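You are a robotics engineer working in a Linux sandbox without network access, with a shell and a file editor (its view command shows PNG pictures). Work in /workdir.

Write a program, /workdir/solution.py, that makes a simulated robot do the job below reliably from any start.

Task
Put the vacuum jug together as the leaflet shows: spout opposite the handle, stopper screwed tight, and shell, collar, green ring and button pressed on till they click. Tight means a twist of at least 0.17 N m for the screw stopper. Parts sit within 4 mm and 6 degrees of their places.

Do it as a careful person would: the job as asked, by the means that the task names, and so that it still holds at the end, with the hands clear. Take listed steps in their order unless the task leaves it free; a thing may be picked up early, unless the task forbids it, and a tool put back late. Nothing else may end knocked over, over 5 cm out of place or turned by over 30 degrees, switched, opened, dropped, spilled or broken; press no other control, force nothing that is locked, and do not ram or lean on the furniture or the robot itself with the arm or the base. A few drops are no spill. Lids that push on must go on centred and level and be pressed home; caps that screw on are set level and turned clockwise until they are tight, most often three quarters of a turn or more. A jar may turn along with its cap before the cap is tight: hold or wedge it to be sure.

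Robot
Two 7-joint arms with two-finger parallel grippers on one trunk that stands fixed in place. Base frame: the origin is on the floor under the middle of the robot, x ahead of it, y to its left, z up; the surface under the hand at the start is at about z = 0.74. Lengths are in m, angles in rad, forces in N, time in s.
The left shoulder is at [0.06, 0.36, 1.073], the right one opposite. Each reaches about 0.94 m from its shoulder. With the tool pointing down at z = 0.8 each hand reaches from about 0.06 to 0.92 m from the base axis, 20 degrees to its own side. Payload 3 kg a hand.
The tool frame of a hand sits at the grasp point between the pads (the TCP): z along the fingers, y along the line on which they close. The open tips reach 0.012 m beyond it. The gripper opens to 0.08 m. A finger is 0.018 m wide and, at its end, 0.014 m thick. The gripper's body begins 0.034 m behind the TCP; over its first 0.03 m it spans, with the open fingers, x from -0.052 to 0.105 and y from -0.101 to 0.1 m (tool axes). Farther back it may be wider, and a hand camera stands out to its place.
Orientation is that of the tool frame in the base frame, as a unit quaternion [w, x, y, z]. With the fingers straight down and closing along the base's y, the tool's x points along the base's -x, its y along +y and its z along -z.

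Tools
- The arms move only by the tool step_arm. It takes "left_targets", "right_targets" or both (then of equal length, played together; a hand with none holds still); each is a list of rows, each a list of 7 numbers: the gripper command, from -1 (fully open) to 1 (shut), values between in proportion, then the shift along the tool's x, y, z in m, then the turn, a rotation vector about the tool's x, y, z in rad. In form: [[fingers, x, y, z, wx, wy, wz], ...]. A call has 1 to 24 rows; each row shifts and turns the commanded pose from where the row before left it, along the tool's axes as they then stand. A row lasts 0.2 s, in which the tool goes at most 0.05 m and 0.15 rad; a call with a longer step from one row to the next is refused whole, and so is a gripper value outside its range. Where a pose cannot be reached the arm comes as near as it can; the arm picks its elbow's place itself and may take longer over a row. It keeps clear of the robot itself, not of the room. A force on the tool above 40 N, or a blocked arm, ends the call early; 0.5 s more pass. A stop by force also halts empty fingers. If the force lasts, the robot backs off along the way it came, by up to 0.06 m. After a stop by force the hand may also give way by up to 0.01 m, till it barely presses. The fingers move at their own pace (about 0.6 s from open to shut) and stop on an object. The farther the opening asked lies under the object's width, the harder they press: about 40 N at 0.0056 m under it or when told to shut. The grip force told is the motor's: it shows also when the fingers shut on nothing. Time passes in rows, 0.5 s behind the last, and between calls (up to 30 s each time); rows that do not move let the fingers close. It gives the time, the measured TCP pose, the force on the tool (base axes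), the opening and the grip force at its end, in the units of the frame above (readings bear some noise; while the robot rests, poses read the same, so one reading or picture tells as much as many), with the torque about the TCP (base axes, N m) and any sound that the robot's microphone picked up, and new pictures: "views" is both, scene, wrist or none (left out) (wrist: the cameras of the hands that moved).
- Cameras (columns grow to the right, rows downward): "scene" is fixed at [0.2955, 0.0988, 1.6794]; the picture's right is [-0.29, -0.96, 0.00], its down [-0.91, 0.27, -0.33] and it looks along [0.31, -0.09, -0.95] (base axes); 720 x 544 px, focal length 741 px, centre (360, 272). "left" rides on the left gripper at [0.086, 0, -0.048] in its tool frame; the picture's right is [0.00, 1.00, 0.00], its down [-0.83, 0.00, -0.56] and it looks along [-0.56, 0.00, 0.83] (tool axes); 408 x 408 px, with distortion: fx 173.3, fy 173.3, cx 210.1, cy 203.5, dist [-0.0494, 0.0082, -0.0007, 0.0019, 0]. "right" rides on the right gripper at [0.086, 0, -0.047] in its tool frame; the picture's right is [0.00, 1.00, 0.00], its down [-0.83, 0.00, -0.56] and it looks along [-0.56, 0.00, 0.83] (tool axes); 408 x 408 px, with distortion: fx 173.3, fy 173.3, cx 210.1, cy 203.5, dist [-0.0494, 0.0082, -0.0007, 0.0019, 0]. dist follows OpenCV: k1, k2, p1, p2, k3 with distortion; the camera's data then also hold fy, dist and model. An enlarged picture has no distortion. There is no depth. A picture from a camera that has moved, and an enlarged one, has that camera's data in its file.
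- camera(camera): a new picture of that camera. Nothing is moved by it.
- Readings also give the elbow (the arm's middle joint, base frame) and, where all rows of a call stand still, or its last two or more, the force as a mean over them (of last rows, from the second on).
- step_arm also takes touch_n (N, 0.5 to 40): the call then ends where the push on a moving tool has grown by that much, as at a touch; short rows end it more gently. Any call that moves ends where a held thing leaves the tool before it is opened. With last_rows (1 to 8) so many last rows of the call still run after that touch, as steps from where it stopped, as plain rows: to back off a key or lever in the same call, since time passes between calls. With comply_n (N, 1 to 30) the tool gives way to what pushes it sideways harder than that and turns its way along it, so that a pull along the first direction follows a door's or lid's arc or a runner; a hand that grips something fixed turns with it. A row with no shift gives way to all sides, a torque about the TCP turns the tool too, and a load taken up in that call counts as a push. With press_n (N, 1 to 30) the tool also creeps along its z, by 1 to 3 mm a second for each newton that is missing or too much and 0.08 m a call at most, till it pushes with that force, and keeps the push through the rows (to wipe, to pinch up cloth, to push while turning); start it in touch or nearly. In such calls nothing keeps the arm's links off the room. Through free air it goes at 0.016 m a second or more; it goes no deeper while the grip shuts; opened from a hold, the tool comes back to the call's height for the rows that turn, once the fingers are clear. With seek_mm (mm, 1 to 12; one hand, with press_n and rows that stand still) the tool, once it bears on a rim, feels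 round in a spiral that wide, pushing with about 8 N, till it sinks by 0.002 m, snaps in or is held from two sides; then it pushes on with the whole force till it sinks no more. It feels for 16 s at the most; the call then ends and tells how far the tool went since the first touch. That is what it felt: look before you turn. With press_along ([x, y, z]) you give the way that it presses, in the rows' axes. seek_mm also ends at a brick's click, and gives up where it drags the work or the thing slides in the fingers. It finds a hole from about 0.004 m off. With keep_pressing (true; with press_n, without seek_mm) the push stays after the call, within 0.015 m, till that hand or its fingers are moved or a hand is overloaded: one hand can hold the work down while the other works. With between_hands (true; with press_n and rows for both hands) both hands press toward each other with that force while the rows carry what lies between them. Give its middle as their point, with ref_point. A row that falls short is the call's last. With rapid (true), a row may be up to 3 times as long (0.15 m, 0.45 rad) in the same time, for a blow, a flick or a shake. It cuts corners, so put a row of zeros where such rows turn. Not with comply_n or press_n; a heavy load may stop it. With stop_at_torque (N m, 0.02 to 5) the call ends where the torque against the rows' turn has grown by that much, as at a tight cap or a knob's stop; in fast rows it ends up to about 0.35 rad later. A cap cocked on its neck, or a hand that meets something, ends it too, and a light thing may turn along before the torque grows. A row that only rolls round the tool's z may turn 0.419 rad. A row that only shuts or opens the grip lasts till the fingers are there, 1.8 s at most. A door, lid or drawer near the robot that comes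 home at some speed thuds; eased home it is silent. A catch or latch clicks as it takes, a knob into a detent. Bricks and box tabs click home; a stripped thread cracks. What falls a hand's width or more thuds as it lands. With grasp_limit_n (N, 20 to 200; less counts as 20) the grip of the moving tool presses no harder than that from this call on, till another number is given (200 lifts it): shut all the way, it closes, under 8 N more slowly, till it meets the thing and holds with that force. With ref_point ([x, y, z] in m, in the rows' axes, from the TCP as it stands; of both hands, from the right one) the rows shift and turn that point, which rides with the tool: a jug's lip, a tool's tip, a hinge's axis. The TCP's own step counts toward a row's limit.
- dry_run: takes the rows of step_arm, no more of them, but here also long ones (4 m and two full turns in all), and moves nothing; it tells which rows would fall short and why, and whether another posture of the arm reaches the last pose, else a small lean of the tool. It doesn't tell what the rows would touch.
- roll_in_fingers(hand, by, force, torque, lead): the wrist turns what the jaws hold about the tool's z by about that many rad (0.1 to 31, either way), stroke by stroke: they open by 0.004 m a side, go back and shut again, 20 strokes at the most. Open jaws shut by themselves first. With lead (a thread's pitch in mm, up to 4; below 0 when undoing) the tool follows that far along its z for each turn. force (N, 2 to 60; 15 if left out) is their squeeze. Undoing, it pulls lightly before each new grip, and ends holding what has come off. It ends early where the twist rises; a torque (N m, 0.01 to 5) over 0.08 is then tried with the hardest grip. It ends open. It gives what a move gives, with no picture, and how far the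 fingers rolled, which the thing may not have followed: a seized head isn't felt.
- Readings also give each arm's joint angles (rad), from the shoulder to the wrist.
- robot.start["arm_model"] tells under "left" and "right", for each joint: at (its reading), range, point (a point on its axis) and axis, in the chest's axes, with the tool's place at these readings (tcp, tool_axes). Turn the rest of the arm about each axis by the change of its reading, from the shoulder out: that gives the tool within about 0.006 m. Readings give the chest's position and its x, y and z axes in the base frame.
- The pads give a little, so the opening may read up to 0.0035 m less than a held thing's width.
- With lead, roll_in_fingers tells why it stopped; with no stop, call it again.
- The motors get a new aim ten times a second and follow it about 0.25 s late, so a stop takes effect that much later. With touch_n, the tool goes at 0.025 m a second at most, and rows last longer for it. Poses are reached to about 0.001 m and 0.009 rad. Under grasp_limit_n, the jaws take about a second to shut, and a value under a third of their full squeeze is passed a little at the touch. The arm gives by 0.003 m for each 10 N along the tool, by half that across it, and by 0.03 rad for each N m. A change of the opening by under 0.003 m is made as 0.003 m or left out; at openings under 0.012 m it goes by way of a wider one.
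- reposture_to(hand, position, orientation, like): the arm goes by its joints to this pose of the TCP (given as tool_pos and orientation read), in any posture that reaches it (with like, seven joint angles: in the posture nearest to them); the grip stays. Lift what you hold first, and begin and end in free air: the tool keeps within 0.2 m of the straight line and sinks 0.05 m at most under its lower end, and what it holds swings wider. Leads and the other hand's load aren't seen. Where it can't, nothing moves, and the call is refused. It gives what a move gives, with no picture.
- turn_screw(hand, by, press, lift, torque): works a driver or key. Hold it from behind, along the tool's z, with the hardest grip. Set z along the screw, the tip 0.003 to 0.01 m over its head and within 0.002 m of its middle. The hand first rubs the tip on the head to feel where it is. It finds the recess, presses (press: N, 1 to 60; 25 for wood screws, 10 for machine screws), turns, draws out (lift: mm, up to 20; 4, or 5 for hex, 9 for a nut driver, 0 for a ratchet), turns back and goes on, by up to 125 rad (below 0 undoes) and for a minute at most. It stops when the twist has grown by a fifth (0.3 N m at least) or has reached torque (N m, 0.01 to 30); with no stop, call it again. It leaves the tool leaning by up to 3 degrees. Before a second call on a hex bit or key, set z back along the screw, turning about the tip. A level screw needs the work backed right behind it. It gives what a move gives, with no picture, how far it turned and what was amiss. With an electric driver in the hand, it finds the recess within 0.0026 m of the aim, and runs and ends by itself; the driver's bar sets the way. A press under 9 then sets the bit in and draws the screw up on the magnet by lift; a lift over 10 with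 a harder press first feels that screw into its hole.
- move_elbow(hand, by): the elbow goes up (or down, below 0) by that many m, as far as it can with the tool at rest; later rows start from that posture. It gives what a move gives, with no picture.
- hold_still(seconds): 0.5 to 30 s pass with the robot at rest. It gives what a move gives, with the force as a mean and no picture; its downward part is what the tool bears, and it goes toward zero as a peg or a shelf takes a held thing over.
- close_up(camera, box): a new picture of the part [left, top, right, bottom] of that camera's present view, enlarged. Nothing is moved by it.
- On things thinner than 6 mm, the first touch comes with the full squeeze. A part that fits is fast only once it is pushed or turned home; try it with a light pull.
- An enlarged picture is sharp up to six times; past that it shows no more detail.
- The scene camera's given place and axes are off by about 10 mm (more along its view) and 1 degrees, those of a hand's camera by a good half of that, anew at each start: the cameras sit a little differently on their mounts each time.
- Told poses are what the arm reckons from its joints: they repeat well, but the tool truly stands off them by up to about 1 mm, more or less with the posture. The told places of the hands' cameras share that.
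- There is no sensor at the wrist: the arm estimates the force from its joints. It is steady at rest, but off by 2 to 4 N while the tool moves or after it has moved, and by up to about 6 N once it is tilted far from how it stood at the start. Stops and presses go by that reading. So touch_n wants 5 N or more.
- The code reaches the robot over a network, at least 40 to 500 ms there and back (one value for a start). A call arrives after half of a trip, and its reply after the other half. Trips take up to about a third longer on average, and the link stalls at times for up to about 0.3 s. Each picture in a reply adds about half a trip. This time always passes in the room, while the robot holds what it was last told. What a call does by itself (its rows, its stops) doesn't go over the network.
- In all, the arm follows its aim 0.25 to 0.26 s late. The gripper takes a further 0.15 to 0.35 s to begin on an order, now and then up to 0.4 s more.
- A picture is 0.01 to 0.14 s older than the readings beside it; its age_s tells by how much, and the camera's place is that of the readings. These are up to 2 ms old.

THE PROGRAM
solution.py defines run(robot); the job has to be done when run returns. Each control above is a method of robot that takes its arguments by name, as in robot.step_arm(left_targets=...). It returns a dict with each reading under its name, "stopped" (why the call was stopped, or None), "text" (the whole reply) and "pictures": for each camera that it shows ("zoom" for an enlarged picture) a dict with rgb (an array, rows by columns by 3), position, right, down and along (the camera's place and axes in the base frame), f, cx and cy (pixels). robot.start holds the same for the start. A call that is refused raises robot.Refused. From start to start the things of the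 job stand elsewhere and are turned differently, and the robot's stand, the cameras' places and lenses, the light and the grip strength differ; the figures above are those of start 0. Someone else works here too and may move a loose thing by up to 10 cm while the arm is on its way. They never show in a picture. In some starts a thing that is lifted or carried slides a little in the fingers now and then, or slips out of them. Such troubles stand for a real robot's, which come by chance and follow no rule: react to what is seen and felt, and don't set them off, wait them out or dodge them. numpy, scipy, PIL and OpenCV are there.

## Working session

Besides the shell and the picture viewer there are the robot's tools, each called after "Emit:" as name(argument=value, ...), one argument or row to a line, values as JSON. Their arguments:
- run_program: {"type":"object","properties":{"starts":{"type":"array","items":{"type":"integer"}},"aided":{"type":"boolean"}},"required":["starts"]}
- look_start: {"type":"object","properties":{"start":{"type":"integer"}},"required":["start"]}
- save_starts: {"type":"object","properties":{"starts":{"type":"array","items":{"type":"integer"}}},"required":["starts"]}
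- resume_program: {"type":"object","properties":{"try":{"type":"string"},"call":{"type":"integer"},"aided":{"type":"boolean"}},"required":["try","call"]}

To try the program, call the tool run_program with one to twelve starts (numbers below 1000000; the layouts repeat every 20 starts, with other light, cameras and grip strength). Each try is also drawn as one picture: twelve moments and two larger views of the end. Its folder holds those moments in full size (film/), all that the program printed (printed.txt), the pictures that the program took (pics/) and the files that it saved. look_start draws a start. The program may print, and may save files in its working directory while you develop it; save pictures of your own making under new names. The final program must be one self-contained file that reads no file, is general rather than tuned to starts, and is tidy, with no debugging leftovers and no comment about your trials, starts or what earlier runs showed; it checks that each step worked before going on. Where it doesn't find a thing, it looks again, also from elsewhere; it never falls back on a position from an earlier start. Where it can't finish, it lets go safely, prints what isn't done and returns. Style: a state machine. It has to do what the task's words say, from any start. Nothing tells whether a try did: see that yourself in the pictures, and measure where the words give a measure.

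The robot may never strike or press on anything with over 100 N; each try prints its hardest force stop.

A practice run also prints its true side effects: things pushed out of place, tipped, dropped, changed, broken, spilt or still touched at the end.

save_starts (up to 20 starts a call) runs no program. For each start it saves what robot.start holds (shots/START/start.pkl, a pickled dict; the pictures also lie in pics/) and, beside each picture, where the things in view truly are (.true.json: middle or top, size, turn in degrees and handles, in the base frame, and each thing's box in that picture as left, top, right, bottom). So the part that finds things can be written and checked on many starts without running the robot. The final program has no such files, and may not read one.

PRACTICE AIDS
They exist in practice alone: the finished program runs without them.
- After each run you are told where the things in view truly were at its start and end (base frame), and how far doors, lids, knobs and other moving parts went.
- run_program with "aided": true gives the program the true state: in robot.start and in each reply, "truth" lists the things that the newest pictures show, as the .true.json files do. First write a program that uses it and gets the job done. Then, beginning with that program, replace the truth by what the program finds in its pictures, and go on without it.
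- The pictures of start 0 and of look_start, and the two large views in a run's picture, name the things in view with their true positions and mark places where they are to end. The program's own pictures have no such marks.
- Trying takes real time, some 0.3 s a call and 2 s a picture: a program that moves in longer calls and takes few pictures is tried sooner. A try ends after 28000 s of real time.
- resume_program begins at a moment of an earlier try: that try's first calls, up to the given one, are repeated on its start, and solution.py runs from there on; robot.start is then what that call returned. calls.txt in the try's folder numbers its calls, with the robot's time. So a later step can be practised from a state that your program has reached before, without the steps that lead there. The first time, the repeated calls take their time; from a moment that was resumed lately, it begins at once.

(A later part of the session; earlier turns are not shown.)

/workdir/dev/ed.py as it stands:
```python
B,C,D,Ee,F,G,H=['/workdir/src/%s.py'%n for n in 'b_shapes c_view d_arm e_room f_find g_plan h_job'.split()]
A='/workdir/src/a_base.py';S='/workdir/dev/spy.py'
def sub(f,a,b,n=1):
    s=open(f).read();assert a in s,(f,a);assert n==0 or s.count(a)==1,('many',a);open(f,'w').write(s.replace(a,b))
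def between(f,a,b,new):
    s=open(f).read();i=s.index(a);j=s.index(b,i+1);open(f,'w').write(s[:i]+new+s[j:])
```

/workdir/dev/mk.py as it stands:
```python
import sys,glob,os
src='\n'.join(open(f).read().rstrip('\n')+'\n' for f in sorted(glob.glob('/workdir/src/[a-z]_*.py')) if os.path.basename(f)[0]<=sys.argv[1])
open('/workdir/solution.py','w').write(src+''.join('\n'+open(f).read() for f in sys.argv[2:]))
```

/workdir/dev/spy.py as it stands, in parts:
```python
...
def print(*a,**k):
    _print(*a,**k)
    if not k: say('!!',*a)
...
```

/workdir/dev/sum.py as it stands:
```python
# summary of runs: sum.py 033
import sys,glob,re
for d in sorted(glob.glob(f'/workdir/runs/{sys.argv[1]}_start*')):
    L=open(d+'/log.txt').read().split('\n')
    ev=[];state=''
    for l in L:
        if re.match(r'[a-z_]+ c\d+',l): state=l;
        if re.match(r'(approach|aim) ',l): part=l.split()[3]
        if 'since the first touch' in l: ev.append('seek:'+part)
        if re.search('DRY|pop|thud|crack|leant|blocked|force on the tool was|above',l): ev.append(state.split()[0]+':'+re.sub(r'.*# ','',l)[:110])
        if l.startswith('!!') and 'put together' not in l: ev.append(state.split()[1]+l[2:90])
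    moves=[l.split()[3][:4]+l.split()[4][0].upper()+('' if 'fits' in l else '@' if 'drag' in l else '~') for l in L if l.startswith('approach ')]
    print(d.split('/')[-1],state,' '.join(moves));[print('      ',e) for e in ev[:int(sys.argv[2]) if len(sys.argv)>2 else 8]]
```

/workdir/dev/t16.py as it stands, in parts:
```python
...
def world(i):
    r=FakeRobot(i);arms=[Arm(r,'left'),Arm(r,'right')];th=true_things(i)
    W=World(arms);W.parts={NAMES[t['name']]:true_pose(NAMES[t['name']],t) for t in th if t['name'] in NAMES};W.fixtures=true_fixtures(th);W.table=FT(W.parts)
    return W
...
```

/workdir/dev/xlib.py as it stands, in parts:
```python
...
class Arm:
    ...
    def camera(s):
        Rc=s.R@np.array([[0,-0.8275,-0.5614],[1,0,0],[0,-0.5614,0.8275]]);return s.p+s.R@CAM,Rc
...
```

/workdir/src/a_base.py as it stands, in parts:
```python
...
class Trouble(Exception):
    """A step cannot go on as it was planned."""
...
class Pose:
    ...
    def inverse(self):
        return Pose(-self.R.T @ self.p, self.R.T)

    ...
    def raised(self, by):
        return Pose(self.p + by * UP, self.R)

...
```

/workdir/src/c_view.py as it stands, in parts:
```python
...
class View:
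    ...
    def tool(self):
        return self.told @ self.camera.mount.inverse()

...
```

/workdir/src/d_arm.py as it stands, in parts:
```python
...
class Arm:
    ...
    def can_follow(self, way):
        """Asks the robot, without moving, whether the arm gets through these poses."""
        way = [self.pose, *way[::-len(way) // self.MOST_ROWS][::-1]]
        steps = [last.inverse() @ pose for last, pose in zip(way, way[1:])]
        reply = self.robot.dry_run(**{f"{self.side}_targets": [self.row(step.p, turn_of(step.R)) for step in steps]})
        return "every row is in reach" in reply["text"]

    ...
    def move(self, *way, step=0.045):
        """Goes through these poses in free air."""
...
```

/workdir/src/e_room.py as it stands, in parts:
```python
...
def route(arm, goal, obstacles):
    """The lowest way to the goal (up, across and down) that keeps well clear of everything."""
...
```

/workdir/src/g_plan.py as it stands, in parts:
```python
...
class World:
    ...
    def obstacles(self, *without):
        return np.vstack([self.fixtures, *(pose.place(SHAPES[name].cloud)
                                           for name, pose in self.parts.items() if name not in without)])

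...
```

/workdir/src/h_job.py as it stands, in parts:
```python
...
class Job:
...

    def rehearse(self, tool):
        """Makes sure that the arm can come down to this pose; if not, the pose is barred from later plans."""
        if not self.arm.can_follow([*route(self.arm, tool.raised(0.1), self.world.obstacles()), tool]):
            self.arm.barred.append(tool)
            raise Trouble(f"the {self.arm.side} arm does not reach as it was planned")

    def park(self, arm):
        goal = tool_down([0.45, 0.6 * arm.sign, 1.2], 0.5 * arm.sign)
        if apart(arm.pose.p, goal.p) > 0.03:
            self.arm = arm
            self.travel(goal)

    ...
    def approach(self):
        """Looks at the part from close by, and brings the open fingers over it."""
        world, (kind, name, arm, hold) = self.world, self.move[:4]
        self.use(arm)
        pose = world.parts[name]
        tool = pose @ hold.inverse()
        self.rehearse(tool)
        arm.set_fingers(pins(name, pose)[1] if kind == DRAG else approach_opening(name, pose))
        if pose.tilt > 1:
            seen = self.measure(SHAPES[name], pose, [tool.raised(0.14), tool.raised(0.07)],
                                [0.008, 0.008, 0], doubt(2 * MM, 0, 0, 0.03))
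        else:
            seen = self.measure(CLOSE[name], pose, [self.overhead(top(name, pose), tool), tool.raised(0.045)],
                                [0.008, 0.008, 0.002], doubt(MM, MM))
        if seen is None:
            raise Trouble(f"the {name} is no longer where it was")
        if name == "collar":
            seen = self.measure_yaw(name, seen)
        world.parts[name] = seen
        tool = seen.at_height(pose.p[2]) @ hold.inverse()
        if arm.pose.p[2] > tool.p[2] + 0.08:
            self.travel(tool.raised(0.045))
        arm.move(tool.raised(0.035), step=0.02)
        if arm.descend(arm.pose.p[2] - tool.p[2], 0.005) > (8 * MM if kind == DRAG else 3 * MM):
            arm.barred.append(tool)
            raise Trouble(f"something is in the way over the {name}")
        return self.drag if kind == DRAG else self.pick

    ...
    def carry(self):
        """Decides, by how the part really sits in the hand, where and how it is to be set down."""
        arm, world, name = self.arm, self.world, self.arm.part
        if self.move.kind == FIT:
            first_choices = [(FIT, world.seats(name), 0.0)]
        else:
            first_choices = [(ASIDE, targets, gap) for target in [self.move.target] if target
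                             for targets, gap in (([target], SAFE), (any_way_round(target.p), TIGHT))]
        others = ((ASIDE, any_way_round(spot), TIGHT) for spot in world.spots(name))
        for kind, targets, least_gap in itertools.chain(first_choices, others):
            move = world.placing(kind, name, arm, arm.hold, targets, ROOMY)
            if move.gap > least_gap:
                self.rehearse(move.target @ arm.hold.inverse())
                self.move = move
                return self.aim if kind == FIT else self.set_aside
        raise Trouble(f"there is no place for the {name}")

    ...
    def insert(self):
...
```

```bash
cd /workdir; sed -n 64,100p runs/045_start96/log.txt | cut -c1-220; grep -A12 "^approach.*drag" runs/045_start96/log.txt runs/045_start83/log.txt -h| cut -c1-200
```

```text
choose c174 t318
approach c174 t318 shell left aside[0.38 0.25] gap 30 lean 1.02
      # DRY 176 left hand would fall short: row 11, 12 (row 11: joint 2, 4 at its end (1 is at the shoulder); short by 0.193 m and 0.0 rad; another posture of the arm reaches the last pose)
!! approach: the left arm does not reach as it was planned
recover c176 t346
survey c178 t349
locate c195 t375
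    foot[559  69] cush[559  69] line[559  69] seal[433  86] ring[483 -53] butt[ 469 -129] shel[442 290] coll[ 624 -158] stop[595 -76] bask[ 394 -234]
choose c195 t375
approach c195 t375 shell right aside[0.38 0.25] gap 30 lean 1.02
   measure shell [-0.6  1.8 -0. ] z52.5 tilt 1.571 q 0.62 0.63 0.66 0.63 0.77 v79
   descend 34.8 short -0.3 F-2.5
   hold [1.  0.3 0.8] [  -5.3 -272.2    2.4] w51.0 q 0.72 v80
carry c206 t417
set_aside c207 t417 shell right aside[0.38 0.25] gap 30 lean 0.75
   hold [-0.1  0.1  0.1] [-0.9 -0.6  0.4] w51.0 q 0.76 v81
      # 212 touch z169.4 F-0.5 w51.0
   descend 15.1 short 2.8 F-0.5
choose c214 t430
approach c214 t430 shell left fits gap 30 lean 0.00
   measure shell None q 0.14 0.14 v82
!! approach: the shell is no longer where it was
recover c219 t441
survey c222 t445
locate c239 t471
    foot[559  69] cush[559  69] line[559  69] seal[434  85] ring[484 -54] butt[ 469 -130] shel[414 194] coll[ 625 -158] stop[595 -77] bask[ 395 -234]
choose c239 t471
approach c239 t471 shell left fits gap 30 lean 0.00
   measure shell [0.6 0.7 0.2] z0.2 tilt 0.000 q 0.95 0.95 0.89 0.95 0.88 v92
   descend 35.3 short -0.2 F-0.5
   hold [ 0.  -0.1  0.1] [ 1.2  0.  -0. ] w51.7 q 0.92 0.78 0.78 v94
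carry c251 t513
aim c252 t513 shell left fits gap 30 lean 0.00
   measure liner [-0.8  0.3  0.2] z21.2 tilt 0.000 q 0.75 0.75 v95
sleeve c254 t517
   hold [-0. -0.  0.] [-0.6 -5.  -0. ] w51.7 q 0.87 0.89 0.93 v97
   descend 130.0 short 0.6 F-2.1
approach c56 t102 collar right drag[ 0.63 -0.16] gap 7 lean 0.00
   measure collar [ 0.8  0.9 -0.9] z-0.9 tilt 0.000 q 0.95 0.95 0.83 0.94 0.82 v27
   yaw collar -151.6 d-1.6 q 0.96 v28
   descend 34.9 short 0.0 F-0.1
drag c66 t150
survey c68 t156
locate c85 t184
    foot[558  69] seal[434  85] ring[484 -54] butt[ 469 -130] cush[330  72] shel[443 289] line[607 231] coll[ 625 -158] stop[595 -77] bask[ 395 -234]
choose c85 t184
approach c85 t184 cushion left fits gap 23 lean 0.00
   measure cushion [0.8 0.3 0.4] z0.4 tilt 0.000 q 0.91 0.91 0.86 0.91 0.83 v38
   descend 35.7 short -1.0 F0.3
   hold [-0.  -0.  -0.4] [-0.  0. -0.] w41.0 q 0.32 v39
--
approach c56 t107 shell right drag[0.38 0.28] gap 7 lean 1.57
   measure shell [0.5 2.6 0. ] z52.5 tilt 1.571 q 0.51 0.52 0.48 0.51 0.56 v27
   descend 35.8 short -0.6 F0.0
drag c66 t159
survey c68 t164
locate c85 t194
    foot[455 155] seal[610 -67] ring[376 -81] butt[273 112] cush[490   5] shel[360 362] line[592 298] coll[268 -67] stop[373   4] bask[ 433 -220]
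choose c85 t194
approach c85 t194 cushion left fits gap 20 lean 0.00
   measure cushion [0.6 0.5 0.3] z0.3 tilt 0.000 q 0.85 0.84 0.67 0.85 0.77 v37
   descend 35.2 short -0.4 F0.1
   hold [-0.   0.   0.1] [-0.  0. -0.] w41.0 q 0.39 v38
carry c95 t234
```

```bash
cd /workdir; cat > /tmp/e.py <<'E'
import sys;sys.path.insert(0,'dev')
from ed import *
between(H,"    def rehearse(","    def park(",'''    def rehearse(self, tool):
        """Whether the arm can come down to this pose; if not, the pose is barred from later plans."""
        arm = self.arm
        if arm.can_follow([*route(arm, tool.raised(0.1), self.world.obstacles()), tool]):
            return True
        arm.barred.append(tool)
        if len(arm.barred) > 20:
            raise Trouble(f"the {arm.side} arm does not reach as it was planned")
        return False

''')
sub(H,'''        self.rehearse(tool)
''','''        if not self.rehearse(tool):
            return self.choose
''')
sub(H,'''                self.rehearse(move.target @ arm.hold.inverse())
''','''                if not self.rehearse(move.target @ arm.hold.inverse()):
                    return self.carry
''')
E
python3 /tmp/e.py; python3 dev/mk.py h dev/spy.py; python3 -c "import solution"
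```

```text
(no output)
```

Emit:
run_program(
  starts=[88,94,95,97,98,99,87,91,80,84,85,86],
)

```text
start 88: the program ran to its end; ended at 774 s after 520 calls; force stops 0; side effects: none; picture: runs/046_start88/film.png
truly, at the start (base frame, m): jug foot middle [0.579, 0.048, 0.757], turned 173.0 degrees; liner cushion middle [0.498, -0.193, 0.748], turned 66.0 degrees; mirrored flask liner middle [0.654, 0.284, 0.822], turned 95.0 degrees; neck seal middle [0.531, -0.069, 0.747], turned 39.0 degrees; tea leaf basket middle [0.376, -0.241, 0.781], turned -76.0 degrees; steel jug shell middle [0.387, 0.301, 0.781], turned -81.0 degrees; spout collar middle [0.395, -0.062, 0.763], turned -29.0 degrees; screw stopper middle [0.569, 0.183, 0.762], turned -82.0 degrees; marker ring middle [0.649, -0.131, 0.745], turned -4.0 degrees; pouring button middle [0.309, -0.067, 0.751], turned 24.0 degrees; oval serving board middle [0.618, -0.46, 0.832], turned -90.0 degrees; oval serving board middle [0.676, -0.46, 0.832], turned -90.0 degrees; oval serving board middle [0.734, -0.46, 0.832], turned -90.0 degrees; oval serving board middle [0.792, -0.46, 0.832], turned -90.0 degrees; jug leaflet middle [0.842, -0.066, 0.873], turned -85.0 degrees; board holder middle [0.704, -0.46, 0.777], turned -90.0 degrees
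truly, at the end (base frame, m): jug foot middle [0.581, 0.046, 0.757], turned 115.0 degrees; steel jug shell middle [0.571, 0.069, 0.84], turned -66.0 degrees; spout collar middle [0.585, 0.037, 0.934], turned -66.0 degrees; screw stopper middle [0.581, 0.046, 0.96], turned -120.0 degrees; marker ring middle [0.581, 0.046, 0.98], turned 37.0 degrees; pouring button middle [0.581, 0.046, 0.984], turned 4.0 degrees; oval serving board middle [0.618, -0.46, 0.832], turned -90.0 degrees
approach: something is in the way over the ring
The jug is put together.
calls 520 t 774

start 94: the program ran to its end; ended at 760 s after 488 calls; force stops 0; side effects: none; picture: runs/046_start94/film.png
truly, at the start (base frame, m): jug foot middle [0.47, 0.01, 0.757], turned -41.0 degrees; liner cushion middle [0.485, -0.132, 0.748], turned -24.0 degrees; mirrored flask liner middle [0.558, 0.189, 0.822], turned -103.0 degrees; neck seal middle [0.416, -0.212, 0.747], turned -163.0 degrees; tea leaf basket middle [0.356, -0.126, 0.781], turned -96.0 degrees; steel jug shell middle [0.312, 0.2, 0.781], turned 13.0 degrees; spout collar middle [0.323, 0.004, 0.763], turned -46.0 degrees; screw stopper middle [0.399, -0.309, 0.762], turned 11.0 degrees; marker ring middle [0.284, -0.109, 0.745], turned 153.0 degrees; pouring button middle [0.617, 0.006, 0.751], turned 52.0 degrees; jug leaflet middle [0.821, -0.062, 0.873], turned -89.0 degrees; oval serving board middle [0.568, -0.56, 0.832], turned -90.0 degrees; oval serving board middle [0.626, -0.56, 0.832], turned -90.0 degrees; oval serving board middle [0.684, -0.56, 0.832], turned -90.0 degrees; oval serving board middle [0.742, -0.56, 0.832], turned -90.0 degrees; board holder middle [0.654, -0.56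, 0.777], turned -90.0 degrees
truly, at the end (base frame, m): jug foot middle [0.47, 0.01, 0.757], turned -64.0 degrees; liner cushion middle [0.471, 0.01, 0.753], turned -26.0 degrees; mirrored flask liner middle [0.471, 0.011, 0.843], turned -152.0 degrees; neck seal middle [0.47, 0.011, 0.926], turned 116.0 degrees; tea leaf basket middle [0.47, 0.011, 0.924], turned -124.0 degrees; steel jug shell middle [0.49, 0.025, 0.84], turned -143.0 degrees; spout collar middle [0.462, 0.004, 0.934], turned -141.0 degrees; screw stopper middle [0.47, 0.01, 0.96], turned 14.0 degrees; marker ring middle [0.47, 0.01, 0.98], turned 133.0 degrees; pouring button middle [0.47, 0.01, 0.984], turned -29.0 degrees; oval serving board middle [0.568, -0.56, 0.832], turned -90.0 degrees; oval serving board middle [0.626, -0.56, 0.832], turned -90.0 degrees; oval serving board middle [0.684, -0.56, 0.832], turned -90.0 degrees
aim: the liner has left the fingers
The jug is put together.
calls 488 t 760

start 95: the program ran to its end; ended at 819 s after 463 calls; force stops 0; side effects: none; picture: runs/046_start95/film.png
truly, at the start (base frame, m): jug foot middle [0.609, 0.134, 0.757], turned -19.0 degrees; liner cushion middle [0.675, -0.083, 0.748], turned -129.0 degrees; mirrored flask liner middle [0.624, 0.283, 0.822], turned -55.0 degrees; neck seal middle [0.58, -0.148, 0.747], turned -144.0 degrees; tea leaf basket middle [0.642, 0.02, 0.781], turned -142.0 degrees; steel jug shell middle [0.387, 0.25, 0.781], turned 32.0 degrees; spout collar middle [0.465, 0.015, 0.763], turned 36.0 degrees; screw stopper middle [0.438, 0.117, 0.762], turned -125.0 degrees; marker ring middle [0.473, -0.144, 0.745], turned -107.0 degrees; pouring button middle [0.373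, 0.037, 0.751], turned -142.0 degrees; jug leaflet middle [0.841, 0.05, 0.873], turned -85.0 degrees; oval serving board middle [0.618, -0.46, 0.832], turned -90.0 degrees; oval serving board middle [0.676, -0.46, 0.832], turned -90.0 degrees; oval serving board middle [0.734, -0.46, 0.832], turned -90.0 degrees; oval serving board middle [0.792, -0.46, 0.832], turned -90.0 degrees
truly, at the end (base frame, m): jug foot middle [0.609, 0.134, 0.757], turned -61.0 degrees; liner cushion middle [0.61, 0.134, 0.753], turned 149.0 degrees; mirrored flask liner middle [0.608, 0.134, 0.843], turned -96.0 degrees; neck seal middle [0.608, 0.133, 0.926], turned -125.0 degrees; tea leaf basket middle [0.608, 0.133, 0.924], turned 177.0 degrees; steel jug shell middle [0.618, 0.157, 0.84], turned -111.0 degrees; spout collar middle [0.605, 0.125, 0.934], turned -111.0 degrees; screw stopper middle [0.609, 0.134, 0.96], turned -166.0 degrees; marker ring middle [0.609, 0.134, 0.98], turned -27.0 degrees; pouring button middle [0.609, 0.134, 0.984], turned -121.0 degrees; oval serving board middle [0.618, -0.46, 0.832], turned -90.0 degrees
inspect: it is not to be seen how the shell is turned
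The jug is put together.
calls 463 t 819

start 97: the program ran to its end; ended at 791 s after 464 calls; force stops 0; side effects: none; picture: runs/046_start97/film.png
truly, at the start (base frame, m): jug foot middle [0.667, 0.153, 0.757], turned -67.0 degrees; liner cushion middle [0.552, 0.068, 0.748], turned -24.0 degrees; mirrored flask liner middle [0.673, 0.306, 0.822], turned -51.0 degrees; neck seal middle [0.657, -0.129, 0.747], turned -110.0 degrees; tea leaf basket middle [0.45, -0.174, 0.781], turned -83.0 degrees; steel jug shell middle [0.495, 0.261, 0.781], turned 170.0 degrees; spout collar middle [0.558, -0.064, 0.763], turned 61.0 degrees; screw stopper middle [0.409, 0.003, 0.762], turned 4.0 degrees; marker ring middle [0.558, -0.242, 0.745], turned 44.0 degrees; pouring button middle [0.378, 0.134, 0.751], turned -122.0 degrees; oval serving board middle [0.668, -0.41, 0.832], turned -90.0 degrees; oval serving board middle [0.726, -0.41, 0.832], turned -90.0 degrees; oval serving board middle [0.784, -0.41, 0.832], turned -90.0 degrees; board holder middle [0.754, -0.41, 0.777], turned -90.0 degrees; oval serving board middle [0.842, -0.41, 0.832], turned -90.0 degrees
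truly, at the end (base frame, m): jug foot middle [0.666, 0.153, 0.757], turned -88.0 degrees; neck seal middle [0.665, 0.154, 0.926], turned 11.0 degrees; tea leaf basket middle [0.666, 0.154, 0.924], turned -66.0 degrees; steel jug shell middle [0.653, 0.174, 0.84], turned -57.0 degrees; spout collar middle [0.671, 0.145, 0.934], turned -57.0 degrees; screw stopper middle [0.666, 0.153, 0.96], turned 1.0 degrees; marker ring middle [0.666, 0.153, 0.98], turned 44.0 degrees; pouring button middle [0.666, 0.153, 0.984], turned -102.0 degrees
approach: the collar is no longer where it was
The jug is put together.
calls 464 t 791

start 98: the program did not end by itself; ended at 60 s after 36 calls; force stops 0; side effects: none; picture: runs/046_start98/film.png
truly, at the start (base frame, m): jug foot middle [0.46, -0.024, 0.757], turned 168.0 degrees; liner cushion middle [0.428, -0.173, 0.748], turned 87.0 degrees; mirrored flask liner middle [0.499, 0.178, 0.822], turned -17.0 degrees; neck seal middle [0.555, -0.284, 0.747], turned 174.0 degrees; tea leaf basket middle [0.361, -0.205, 0.781], turned 11.0 degrees; steel jug shell middle [0.355, 0.203, 0.781], turned 174.0 degrees; spout collar middle [0.535, -0.162, 0.763], turned 125.0 degrees; screw stopper middle [0.299, 0.056, 0.762], turned 26.0 degrees; marker ring middle [0.331, -0.285, 0.745], turned -70.0 degrees; pouring button middle [0.252, -0.238, 0.751], turned -41.0 degrees; oval serving board middle [0.568, -0.56, 0.832], turned -90.0 degrees; oval serving board middle [0.626, -0.56, 0.832], turned -90.0 degrees; oval serving board middle [0.684, -0.56, 0.832], turned -90.0 degrees; jug leaflet middle [0.821, -0.071, 0.873], turned -82.0 degrees; board holder middle [0.654, -0.56, 0.777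], turned -90.0 degrees; oval serving board middle [0.742, -0.56, 0.832], turned -90.0 degrees
truly, at the end (base frame, m): jug foot middle [0.46, -0.024, 0.757], turned 168.0 degrees; liner cushion middle [0.428, -0.173, 0.748], turned 87.0 degrees; mirrored flask liner middle [0.499, 0.178, 0.822], turned -17.0 degrees; neck seal middle [0.555, -0.284, 0.747], turned 174.0 degrees; tea leaf basket middle [0.361, -0.205, 0.781], turned 11.0 degrees; steel jug shell middle [0.355, 0.203, 0.781], turned 174.0 degrees; spout collar middle [0.535, -0.162, 0.763], turned 125.0 degrees; screw stopper middle [0.299, 0.056, 0.762], turned 26.0 degrees; marker ring middle [0.331, -0.285, 0.745], turned -70.0 degrees; pouring button middle [0.252, -0.238, 0.751], turned -41.0 degrees

start 99: the program ran to its end; ended at 672 s after 440 calls; force stops 0; side effects: none; picture: runs/046_start99/film.png
truly, at the start (base frame, m): jug foot middle [0.325, 0.012, 0.757], turned 157.0 degrees; liner cushion middle [0.462, -0.075, 0.748], turned -171.0 degrees; mirrored flask liner middle [0.466, 0.038, 0.822], turned 16.0 degrees; neck seal middle [0.595, -0.008, 0.747], turned -109.0 degrees; tea leaf basket middle [0.498, -0.255, 0.781], turned 157.0 degrees; steel jug shell middle [0.39, 0.21, 0.781], turned 171.0 degrees; spout collar middle [0.383, -0.203, 0.763], turned -103.0 degrees; screw stopper middle [0.494, -0.163, 0.762], turned 72.0 degrees; marker ring middle [0.359, -0.11, 0.745], turned 95.0 degrees; pouring button middle [0.416, -0.289, 0.751], turned -30.0 degrees; jug leaflet middle [0.751, -0.017, 0.873], turned -93.0 degrees; oval serving board middle [0.568, -0.51, 0.832], turned -90.0 degrees; oval serving board middle [0.626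, -0.51, 0.832], turned -90.0 degrees; oval serving board middle [0.684, -0.51, 0.832], turned -90.0 degrees; oval serving board middle [0.742, -0.51, 0.832], turned -90.0 degrees; board holder middle [0.654, -0.51, 0.777], turned -90.0 degrees
truly, at the end (base frame, m): jug foot middle [0.323, 0.013, 0.757], turned 135.0 degrees; liner cushion middle [0.323, 0.012, 0.753], turned 67.0 degrees; mirrored flask liner middle [0.323, 0.013, 0.843], turned -27.0 degrees; neck seal middle [0.323, 0.013, 0.926], turned -72.0 degrees; tea leaf basket middle [0.323, 0.013, 0.924], turned -141.0 degrees; steel jug shell middle [0.324, 0.037, 0.84], turned -92.0 degrees; spout collar middle [0.323, 0.003, 0.934], turned -91.0 degrees; screw stopper middle [0.323, 0.013, 0.96], turned 86.0 degrees; marker ring middle [0.323, 0.013, 0.98], turned 76.0 degrees; pouring button middle [0.323, 0.013, 0.984], turned 14.0 degrees; oval serving board middle [0.568, -0.51, 0.832], turned -90.0 degrees; oval serving board middle [0.626, -0.51, 0.832], turned -90.0 degrees; oval serving board middle [0.684, -0.51, 0.832], turned -90.0 degrees
The jug is put together.
calls 440 t 672

start 87: the program ran to its end; ended at 770 s after 457 calls; force stops 0; side effects: none; picture: runs/046_start87/film.png
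truly, at the start (base frame, m): jug foot middle [0.544, -0.08, 0.757], turned -92.0 degrees; liner cushion middle [0.665, -0.046, 0.748], turned 47.0 degrees; mirrored flask liner middle [0.697, 0.121, 0.822], turned 76.0 degrees; neck seal middle [0.634, -0.286, 0.747], turned 93.0 degrees; tea leaf basket middle [0.728, -0.159, 0.781], turned 58.0 degrees; steel jug shell middle [0.487, 0.096, 0.781], turned -174.0 degrees; spout collar middle [0.415, -0.068, 0.763], turned -164.0 degrees; screw stopper middle [0.427, -0.263, 0.762], turned -179.0 degrees; marker ring middle [0.526, -0.419, 0.745], turned -52.0 degrees; pouring button middle [0.346, -0.233, 0.751], turned 55.0 degrees; oval serving board middle [0.668, -0.61, 0.832], turned -90.0 degrees; oval serving board middle [0.726, -0.61, 0.832], turned -90.0 degrees
truly, at the end (base frame, m): jug foot middle [0.544, -0.081, 0.757], turned -148.0 degrees; liner cushion middle [0.543, -0.081, 0.753], turned 52.0 degrees; mirrored flask liner middle [0.544, -0.081, 0.843], turned 1.0 degrees; neck seal middle [0.544, -0.081, 0.926], turned 58.0 degrees; tea leaf basket middle [0.544, -0.081, 0.924], turned 22.0 degrees; steel jug shell middle [0.568, -0.083, 0.84], turned 175.0 degrees; spout collar middle [0.534, -0.079, 0.934], turned 172.0 degrees; screw stopper middle [0.544, -0.081, 0.96], turned 149.0 degrees; marker ring middle [0.544, -0.081, 0.98], turned -33.0 degrees; pouring button middle [0.544, -0.081, 0.984], turned 75.0 degrees; oval serving board middle [0.668, -0.61, 0.832], turned -90.0 degrees
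The jug is put together.
calls 457 t 770

start 91: the program ran to its end; ended at 969 s after 496 calls; force stops 0; side effects: none; picture: runs/046_start91/film.png
truly, at the start (base frame, m): jug foot middle [0.463, 0.011, 0.757], turned -95.0 degrees; liner cushion middle [0.589, 0.024, 0.748], turned 91.0 degrees; mirrored flask liner middle [0.556, 0.177, 0.822], turned 175.0 degrees; neck seal middle [0.369, -0.269, 0.747], turned 87.0 degrees; tea leaf basket middle [0.595, -0.055, 0.781], turned 104.0 degrees; steel jug shell middle [0.315, 0.127, 0.781], turned 154.0 degrees; spout collar middle [0.463, -0.152, 0.763], turned 28.0 degrees; screw stopper middle [0.317, -0.108, 0.762], turned 38.0 degrees; marker ring middle [0.589, -0.184, 0.745], turned -172.0 degrees; pouring button middle [0.54, -0.27, 0.751], turned -70.0 degrees; oval serving board middle [0.568, -0.51, 0.832], turned -90.0 degrees; oval serving board middle [0.626, -0.51, 0.832], turned -90.0 degrees; oval serving board middle [0.684, -0.51, 0.832], turned -90.0 degrees; board holder middle [0.654, -0.51, 0.777], turned -90.0 degrees; oval serving board middle [0.742, -0.51, 0.832], turned -90.0 degrees; jug leaflet middle [0.778, -0.112, 0.873], turned -94.0 degrees
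truly, at the end (base frame, m): jug foot middle [0.463, 0.012, 0.757], turned -117.0 degrees; liner cushion middle [0.463, 0.013, 0.753], turned 128.0 degrees; mirrored flask liner middle [0.463, 0.013, 0.843], turned 132.0 degrees; neck seal middle [0.464, 0.013, 0.926], turned 85.0 degrees; tea leaf basket middle [0.463, 0.013, 0.924], turned 83.0 degrees; steel jug shell middle [0.47, 0.036, 0.84], turned -105.0 degrees; spout collar middle [0.461, 0.002, 0.934], turned -104.0 degrees; screw stopper middle [0.463, 0.012, 0.96], turned 16.0 degrees; marker ring middle [0.463, 0.012, 0.98], turned -132.0 degrees; pouring button middle [0.463, 0.012, 0.985], turned 49.0 degrees; oval serving board middle [0.568, -0.51, 0.832], turned -90.0 degrees; oval serving board middle [0.626, -0.51, 0.832], turned -90.0 degrees; oval serving board middle [0.684, -0.51, 0.832], turned -90.0 degrees
aim: the cushion has left the fingers
Not sure: a joint was heard to come open.
calls 496 t 969

start 80: the program ran to its end; ended at 885 s after 517 calls; force stops 0; side effects: none; picture: runs/046_start80/film.png
truly, at the start (base frame, m): jug foot middle [0.626, 0.016, 0.757], turned -93.0 degrees; liner cushion middle [0.533, -0.083, 0.748], turned -13.0 degrees; mirrored flask liner middle [0.714, 0.221, 0.822], turned -39.0 degrees; neck seal middle [0.466, 0.048, 0.747], turned 33.0 degrees; tea leaf basket middle [0.677, -0.076, 0.781], turned 84.0 degrees; steel jug shell middle [0.553, 0.23, 0.781], turned -96.0 degrees; spout collar middle [0.57, -0.178, 0.763], turned -103.0 degrees; screw stopper middle [0.376, 0.086, 0.762], turned 160.0 degrees; marker ring middle [0.474, -0.192, 0.745], turned 4.0 degrees; pouring button middle [0.619, -0.075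, 0.751], turned 175.0 degrees; oval serving board middle [0.668, -0.51, 0.832], turned -90.0 degrees; oval serving board middle [0.726, -0.51, 0.832], turned -90.0 degrees; jug leaflet middle [0.847, -0.083, 0.873], turned -94.0 degrees; oval serving board middle [0.784, -0.51, 0.832], turned -90.0 degrees; board holder middle [0.754, -0.51, 0.777], turned -90.0 degrees; oval serving board middle [0.842, -0.51, 0.832], turned -90.0 degrees
truly, at the end (base frame, m): jug foot middle [0.626, 0.018, 0.757], turned -115.0 degrees; liner cushion middle [0.626, 0.017, 0.753], turned 65.0 degrees; mirrored flask liner middle [0.627, 0.018, 0.843], turned -81.0 degrees; neck seal middle [0.627, 0.018, 0.926], turned 8.0 degrees; tea leaf basket middle [0.626, 0.018, 0.924], turned 83.0 degrees; steel jug shell middle [0.633, 0.041, 0.84], turned -106.0 degrees; spout collar middle [0.624, 0.008, 0.934], turned -105.0 degrees; screw stopper middle [0.626, 0.018, 0.96], turned 158.0 degrees; marker ring middle [0.626, 0.018, 0.98], turned 23.0 degrees; pouring button middle [0.626, 0.018, 0.984], turned 15.0 degrees; oval serving board middle [0.668, -0.51, 0.832], turned -90.0 degrees
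The jug is put together.
calls 517 t 885

start 84: the program ran to its end; ended at 835 s after 509 calls; force stops 0; side effects: none; picture: runs/046_start84/film.png
truly, at the start (base frame, m): jug foot middle [0.581, -0.014, 0.757], turned 45.0 degrees; liner cushion middle [0.51, -0.142, 0.748], turned 13.0 degrees; mirrored flask liner middle [0.658, 0.277, 0.822], turned -121.0 degrees; neck seal middle [0.443, 0.005, 0.747], turned 134.0 degrees; tea leaf basket middle [0.382, -0.075, 0.781], turned -144.0 degrees; steel jug shell middle [0.434, 0.242, 0.781], turned 161.0 degrees; spout collar middle [0.451, 0.11, 0.763], turned 100.0 degrees; screw stopper middle [0.386, -0.154, 0.762], turned -144.0 degrees; marker ring middle [0.501, -0.233, 0.745], turned 21.0 degrees; pouring button middle [0.301, -0.121, 0.751], turned -99.0 degrees; oval serving board middle [0.618, -0.46, 0.832], turned -90.0 degrees; oval serving board middle [0.676, -0.46, 0.832], turned -90.0 degrees; oval serving board middle [0.734, -0.46, 0.832], turned -90.0 degrees; board holder middle [0.704, -0.46, 0.777], turned -90.0 degrees; jug leaflet middle [0.866, 0.031, 0.873], turned -81.0 degrees; oval serving board middle [0.792, -0.46, 0.832], turned -90.0 degrees
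truly, at the end (base frame, m): jug foot middle [0.578, -0.014, 0.757], turned 22.0 degrees; mirrored flask liner middle [0.579, -0.014, 0.843], turned -163.0 degrees; neck seal middle [0.579, -0.014, 0.926], turned 93.0 degrees; tea leaf basket middle [0.579, -0.014, 0.924], turned -162.0 degrees; steel jug shell middle [0.596, 0.003, 0.84], turned -137.0 degrees; spout collar middle [0.571, -0.02, 0.934], turned -137.0 degrees; screw stopper middle [0.579, -0.014, 0.96], turned -167.0 degrees; marker ring middle [0.579, -0.014, 0.98], turned 62.0 degrees; pouring button middle [0.579, -0.014, 0.984], turned -99.0 degrees; oval serving board middle [0.618, -0.46, 0.832], turned -90.0 degrees
approach: the seal is no longer where it was
The jug is put together.
calls 509 t 835

start 85: the program ran to its end; ended at 684 s after 454 calls; force stops 0; side effects: none; picture: runs/046_start85/film.png
truly, at the start (base frame, m): jug foot middle [0.491, 0.087, 0.757], turned 1.0 degrees; liner cushion middle [0.622, 0.073, 0.748], turned 16.0 degrees; mirrored flask liner middle [0.518, 0.235, 0.822], turned 73.0 degrees; neck seal middle [0.365, 0.09, 0.747], turned -3.0 degrees; tea leaf basket middle [0.39, -0.106, 0.781], turned -142.0 degrees; steel jug shell middle [0.352, 0.226, 0.781], turned 108.0 degrees; spout collar middle [0.547, -0.042, 0.763], turned -179.0 degrees; screw stopper middle [0.449, -0.221, 0.762], turned 120.0 degrees; marker ring middle [0.301, -0.122, 0.745], turned -171.0 degrees; pouring button middle [0.381, 0.026, 0.751], turned 70.0 degrees; oval serving board middle [0.568, -0.46, 0.832], turned -90.0 degrees; oval serving board middle [0.626, -0.46, 0.832], turned -90.0 degrees; oval serving board middle [0.684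, -0.46, 0.832], turned -90.0 degrees; board holder middle [0.654, -0.46, 0.777], turned -90.0 degrees; oval serving board middle [0.742, -0.46, 0.832], turned -90.0 degrees; jug leaflet middle [0.82, 0.029, 0.873], turned -75.0 degrees
truly, at the end (base frame, m): jug foot middle [0.491, 0.086, 0.757], turned -42.0 degrees; liner cushion middle [0.491, 0.085, 0.753], turned -108.0 degrees; mirrored flask liner middle [0.491, 0.086, 0.843], turned 10.0 degrees; neck seal middle [0.491, 0.085, 0.926], turned -83.0 degrees; tea leaf basket middle [0.491, 0.085, 0.924], turned -166.0 degrees; steel jug shell middle [0.511, 0.101, 0.84], turned -143.0 degrees; spout collar middle [0.484, 0.08, 0.934], turned -142.0 degrees; screw stopper middle [0.491, 0.086, 0.96], turned 97.0 degrees; marker ring middle [0.491, 0.086, 0.98], turned -171.0 degrees; pouring button middle [0.491, 0.086, 0.984], turned 10.0 degrees; oval serving board middle [0.568, -0.46, 0.832], turned -90.0 degrees; oval serving board middle [0.626, -0.46, 0.832], turned -90.0 degrees
The jug is put together.
calls 454 t 684

start 86: the program did not end by itself; ended at 78 s after 36 calls; force stops 0; side effects: none; picture: runs/046_start86/film.png
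truly, at the start (base frame, m): jug foot middle [0.61, 0.05, 0.757], turned -64.0 degrees; liner cushion middle [0.751, -0.043, 0.748], turned -40.0 degrees; mirrored flask liner middle [0.652, 0.24, 0.822], turned 75.0 degrees; neck seal middle [0.429, 0.039, 0.747], turned -102.0 degrees; tea leaf basket middle [0.598, -0.243, 0.781], turned -118.0 degrees; steel jug shell middle [0.486, 0.23, 0.781], turned 161.0 degrees; spout collar middle [0.422, -0.082, 0.763], turned -68.0 degrees; screw stopper middle [0.516, -0.223, 0.762], turned -95.0 degrees; marker ring middle [0.716, -0.126, 0.745], turned 154.0 degrees; pouring button middle [0.626, -0.182, 0.751], turned -119.0 degrees; oval serving board middle [0.718, -0.46, 0.832], turned -90.0 degrees; oval serving board middle [0.776, -0.46, 0.832], turned -90.0 degrees; jug leaflet middle [0.909, -0.035, 0.873], turned -91.0 degrees
truly, at the end (base frame, m): jug foot middle [0.61, 0.05, 0.757], turned -64.0 degrees; liner cushion middle [0.751, -0.043, 0.748], turned -40.0 degrees; mirrored flask liner middle [0.652, 0.24, 0.822], turned 75.0 degrees; neck seal middle [0.429, 0.039, 0.747], turned -102.0 degrees; tea leaf basket middle [0.598, -0.243, 0.781], turned -118.0 degrees; steel jug shell middle [0.486, 0.23, 0.781], turned 161.0 degrees; spout collar middle [0.422, -0.082, 0.763], turned -68.0 degrees; screw stopper middle [0.516, -0.223, 0.762], turned -95.0 degrees; marker ring middle [0.716, -0.126, 0.745], turned 154.0 degrees; pouring button middle [0.626, -0.182, 0.751], turned -119.0 degrees; jug leaflet middle [0.909, -0.035, 0.873], turned -91.0 degrees
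```

```bash
cd /workdir; for s in 98 86; do ls runs/046_start$s; tail -3 runs/046_start$s/printed.txt; tail -4 runs/046_start$s/log.txt | cut -c1-200; tail -2 runs/046_start$s/calls.txt | cut -c1-200; done; python3 dev/sum.py 046; free -m; cat /sys/fs/cgroup/memory.max /sys/fs/cgroup/memory.events 2>/dev/null; df -h /workdir | tail -1
```

```text
calls.txt
film
film.png
log.txt
pics
printed.txt
solution.py
survey c0 t0
calibrate c18 t28
35 60.0 s step_arm
36 60.1 s close_up
calls.txt
film
film.png
log.txt
pics
printed.txt
solution.py
survey c0 t0
calibrate c18 t36
35 77.0 s step_arm
36 77.4 s close_up
046_start80 finish c516 t879 baskR~ buttR~ cushR lineL shelL~ shelL sealL collR baskR stopL ringR buttR
046_start84 finish c508 t830 sealR~ cushR lineL shelL~ shelL sealR sealR collL baskR stopR ringR buttR
       c215 approach: the seal is no longer where it was
046_start85 finish c453 t679 cushL lineL shelL~ shelR sealL collR baskR stopR ringR buttL
046_start86 calibrate c18 t36 
046_start87 finish c456 t764 cushR lineL shelL~ shelL sealR collR baskR stopR ringR buttL
046_start88 finish c519 t768 shelL@ cushR lineL shelL~ shelL sealR collR baskR stopL ringR ringR buttR
       approach:434 ['the right forearm leant on something, up to 45 N', 'hardest press of base, trunk or arm so far: 45 N', '
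       approach:435 ['the right forearm leant on something, up to 43 N', 'hardest press of base, trunk or arm so far: 45 N', '
       c426 approach: something is in the way over the ring
       recover:436 ['the right forearm leant on something, up to 9 N', 'hardest press of base, trunk or arm so far: 45 N'] z4
       recover:437 ['the right forearm leant on something, up to 7 N', 'hardest press of base, trunk or arm so far: 45 N'] z4
       recover:438 ['the right forearm leant on something, up to 6 N', 'hardest press of base, trunk or arm so far: 45 N'] z1
046_start91 finish c495 t963 cushL baskL~ cushL lineL shelL~ shelR sealR collR baskL stopR ringR buttR
       aim:68 ['heard: thud', 'stopped in row 8 (left hand): the held thing left the tool'] z85.7 F1.4 w31.6
       c67 aim: the cushion has left the fingers
       press:489 ['heard: pop'] z257.6 F2.4 w26.5
       c495 Not sure: a joint was heard to come open.
046_start94 finish c487 t754 shelL~ buttL~ cushR lineL lineL shelL sealR collL baskR stopR ringR buttR
       c135 aim: the liner has left the fingers
046_start95 finish c462 t814 shelL~ cushR lineL shelL sealR collL baskR stopL ringR buttL
       c216 inspect: it is not to be seen how the shell is turned
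046_start97 finish c463 t786 cushL lineL shelL~ shelL sealL collL collL baskL stopL ringL buttL
       c217 approach: the collar is no longer where it was
046_start98 calibrate c18 t28 
046_start99 finish c439 t666 cushR lineL shelL~ shelL sealR collR baskR stopR ringR buttR
               total        used        free      shared  buff/cache   available
Mem:            3984         374        3190          13         652        3610
Swap:              0           0           0
/dev/vda        252G  4.3G   77G   6% /
```

```bash
cd /workdir; dmesg 2>/dev/null | grep -i -E "oom|killed" | tail -3 | cut -c1-200; grep -A8 "^approach c426" runs/046_start88/log.txt | cut -c1-330; echo; grep -A22 "^aim.*button" runs/046_start91/log.txt | cut -c1-200; echo; grep -B6 -A12 "not to be seen how" runs/046_start95/log.txt | cut -c1-200; grep -B4 -A2 "left the tool" runs/046_start94/log.txt | cut -c1-200
```

```text
approach c426 t635 ring right fits gap 28 lean 0.00
   measure ring [1.6 2.1 0.5] z0.5 tilt 0.000 q 0.97 0.97 0.66 0.97 0.80 v137
      # 434 ['the right forearm leant on something, up to 45 N', 'hardest press of base, trunk or arm so far: 45 N', 'stopped in row 5 (right hand): the arm was blocked (forearm on something outside)'] z43.1 F0.0 w59.5
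      # 435 ['the right forearm leant on something, up to 43 N', 'hardest press of base, trunk or arm so far: 45 N', 'stopped in row 9 (right hand): the arm was blocked (forearm on something outside)'] z42.5 F-0.8 w59.5
   descend 34.7 short 28.2 F-0.8
!! approach: something is in the way over the ring
recover c435 t653
      # 436 ['the right forearm leant on something, up to 9 N', 'hardest press of base, trunk or arm so far: 45 N'] z42.3 F-0.8 w59.5
      # 437 ['the right forearm leant on something, up to 7 N', 'hardest press of base, trunk or arm so far: 45 N'] z42.1 F-0.9 w67.5

aim c468 t920 button right fits gap 30 lean 0.03
   measure ring [ 0.3  0.1 -0.2] z233.8 tilt 0.000 q 0.92 0.92 0.90 0.92 0.89 v138
insert c472 t931
   hold [0.  0.  0.3] [-5.  18.9 -0. ] w26.5 q 0.68 v139
   hold [ 0.  0. -0.] [-0.9  1.7 -0. ] w26.5 q 0.72 v140
   hold [0. 0. 0.] [0.5 0.1 0. ] w26.5 q 0.67 v141
   hold [ 0. -0.  0.] [ 0.9 -0.7  0. ] w26.5 q 0.67 v142
   hold [ 0. -0. -0.] [-0.3  0.  -0. ] w26.5 q 0.65 v143
   lined [ 0.5 -0.  -0.1] [-3.  -2.2]
      # 483 touch z257.9 F0.5 w26.5
      # 484 touch z257.9 F0.5 w26.5
   descend 11.8 short 1.8 F0.5
press c484 t949
      # 488 ['heard: snap'] z257.3 F11.5 w26.6
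      # 489 ['heard: pop'] z257.6 F2.4 w26.5
   push 5 dz -0.3 True F2.4
release c489 t955
      # 490 ['heard: snap'] z257.1 F0.8 w34.5
inspect c491 t958
   measure button [ 0.2  0.4 -2.2] z233.8 tilt 0.009 q 0.91 0.91 0.91 0.91 0.94 v145
choose c495 t963
finish c495 t963
!! Not sure: a joint was heard to come open.

   lined [ 0.2 -0.1 -0.1] [ 1.3 -5.2]
      # 213 touch z196.8 F2.8 w12.1
   descend 10.4 short 1.4 F6.0
release c214 t401
inspect c216 t404
   measure seal [-0.4 -0.6 -3. ] z179.0 tilt 0.005 q 0.81 0.81 0.64 0.80 0.77 v80
!! inspect: it is not to be seen how the shell is turned
recover c221 t409
inspect c224 t415
   measure seal [-0.5 -0.2 -3.3] z178.7 tilt 0.004 q 0.78 0.78 0.59 0.78 0.78 v83
   yaw shell -69.4 d-1.1 q 0.39 v84
choose c229 t419
approach c229 t419 collar left fits gap 25 lean 0.00
   measure collar [ 0.   0.5 -1.2] z-1.2 tilt 0.000 q 0.84 0.85 0.66 0.85 0.74 v86
   yaw collar 35.4 d-0.6 q 0.97 v87
   descend 34.7 short -0.2 F1.2
   hold [ 0.  -0.   0.1] [ 3.6 -0.4  0. ] w59.7 q 0.77 0.44 v88
carry c241 t443
aim c242 t443 collar left fits gap 30 lean 0.00
   descend 34.8 short -0.1 F2.0
   hold [-0.   0.1 -0.1] [-0.  0. -0.] w43.7 q 0.91 v46
carry c134 t248
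aim c135 t248 liner left fits gap 30 lean 0.00
      # 136 ['stopped in row 4 (left hand): the held thing left the tool'] z216.8 F0.2 w4.0
!! aim: the liner has left the fingers
recover c136 t250
```

Emit:
resume_program(
  try="046_start88",
  call=0,
)

```text
refused: call: 1 to 520 in that try
```

```bash
cd /workdir; cat > solution.py <<'E'
import cv2
def run(robot):
    for k,v in robot.start.items():
        if k.startswith('right') : print(k,v)
    cv2.imwrite('sc.png',robot.camera(camera='scene')['pictures']['scene']['rgb'][...,::-1])
    cv2.imwrite('lc.png',robot.camera(camera='left')['pictures']['left']['rgb'][...,::-1])
E
```

```text
(no output)
```

Emit:
resume_program(
  try="046_start88",
  call=434,
)

```text
start 88: the program ran to its end; ended at 651 s after 2 calls; force stops 0; side effects: vj collar is still touched; picture: runs/047_start88/film.png
truly, at the start (base frame, m): jug foot middle [0.579, 0.048, 0.757], turned 173.0 degrees; liner cushion middle [0.498, -0.193, 0.748], turned 66.0 degrees; mirrored flask liner middle [0.654, 0.284, 0.822], turned 95.0 degrees; neck seal middle [0.531, -0.069, 0.747], turned 39.0 degrees; tea leaf basket middle [0.376, -0.241, 0.781], turned -76.0 degrees; steel jug shell middle [0.387, 0.301, 0.781], turned -81.0 degrees; spout collar middle [0.395, -0.062, 0.763], turned -29.0 degrees; screw stopper middle [0.569, 0.183, 0.762], turned -82.0 degrees; marker ring middle [0.649, -0.131, 0.745], turned -4.0 degrees; pouring button middle [0.309, -0.067, 0.751], turned 24.0 degrees; oval serving board middle [0.618, -0.46, 0.832], turned -90.0 degrees; oval serving board middle [0.676, -0.46, 0.832], turned -90.0 degrees; oval serving board middle [0.734, -0.46, 0.832], turned -90.0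 degrees; oval serving board middle [0.792, -0.46, 0.832], turned -90.0 degrees; jug leaflet middle [0.842, -0.066, 0.873], turned -85.0 degrees; board holder middle [0.704, -0.46, 0.777], turned -90.0 degrees
truly, at the end (base frame, m): jug foot middle [0.579, 0.048, 0.758], turned 111.0 degrees; steel jug shell middle [0.572, 0.072, 0.841], turned -71.0 degrees; spout collar middle [0.585, 0.04, 0.935], turned -71.0 degrees; screw stopper middle [0.583, 0.049, 0.961], turned -125.0 degrees; marker ring middle [0.649, -0.131, 0.745], turned -4.0 degrees; jug leaflet middle [0.842, -0.066, 0.873], turned -85.0 degrees; board holder middle [0.704, -0.46, 0.777], turned -90.0 degrees; oval serving board middle [0.676, -0.46, 0.832], turned -90.0 degrees; oval serving board middle [0.618, -0.46, 0.832], turned -90.0 degrees; oval serving board middle [0.734, -0.46, 0.832], turned -90.0 degrees; oval serving board middle [0.792, -0.46, 0.832], turned -90.0 degrees
right_tool_pos [0.6552, -0.1283, 0.7831]
right_orientation [0.008, -0.34, 0.94, 0.005]
right_force [-0.7, 0.1, 0.0]
right_moment [-0.12, -0.16, -0.13]
right_grip_width 0.0595
right_grip_force 0.0
right_joint angles [-2.025, -0.956, 2.32, 1.789, 0.956, 0.831, -0.883]
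right_elbow [0.2421, -0.1249, 1.2089]
right joints allow a turn about the tool's z of [2.967, -2.967]
```

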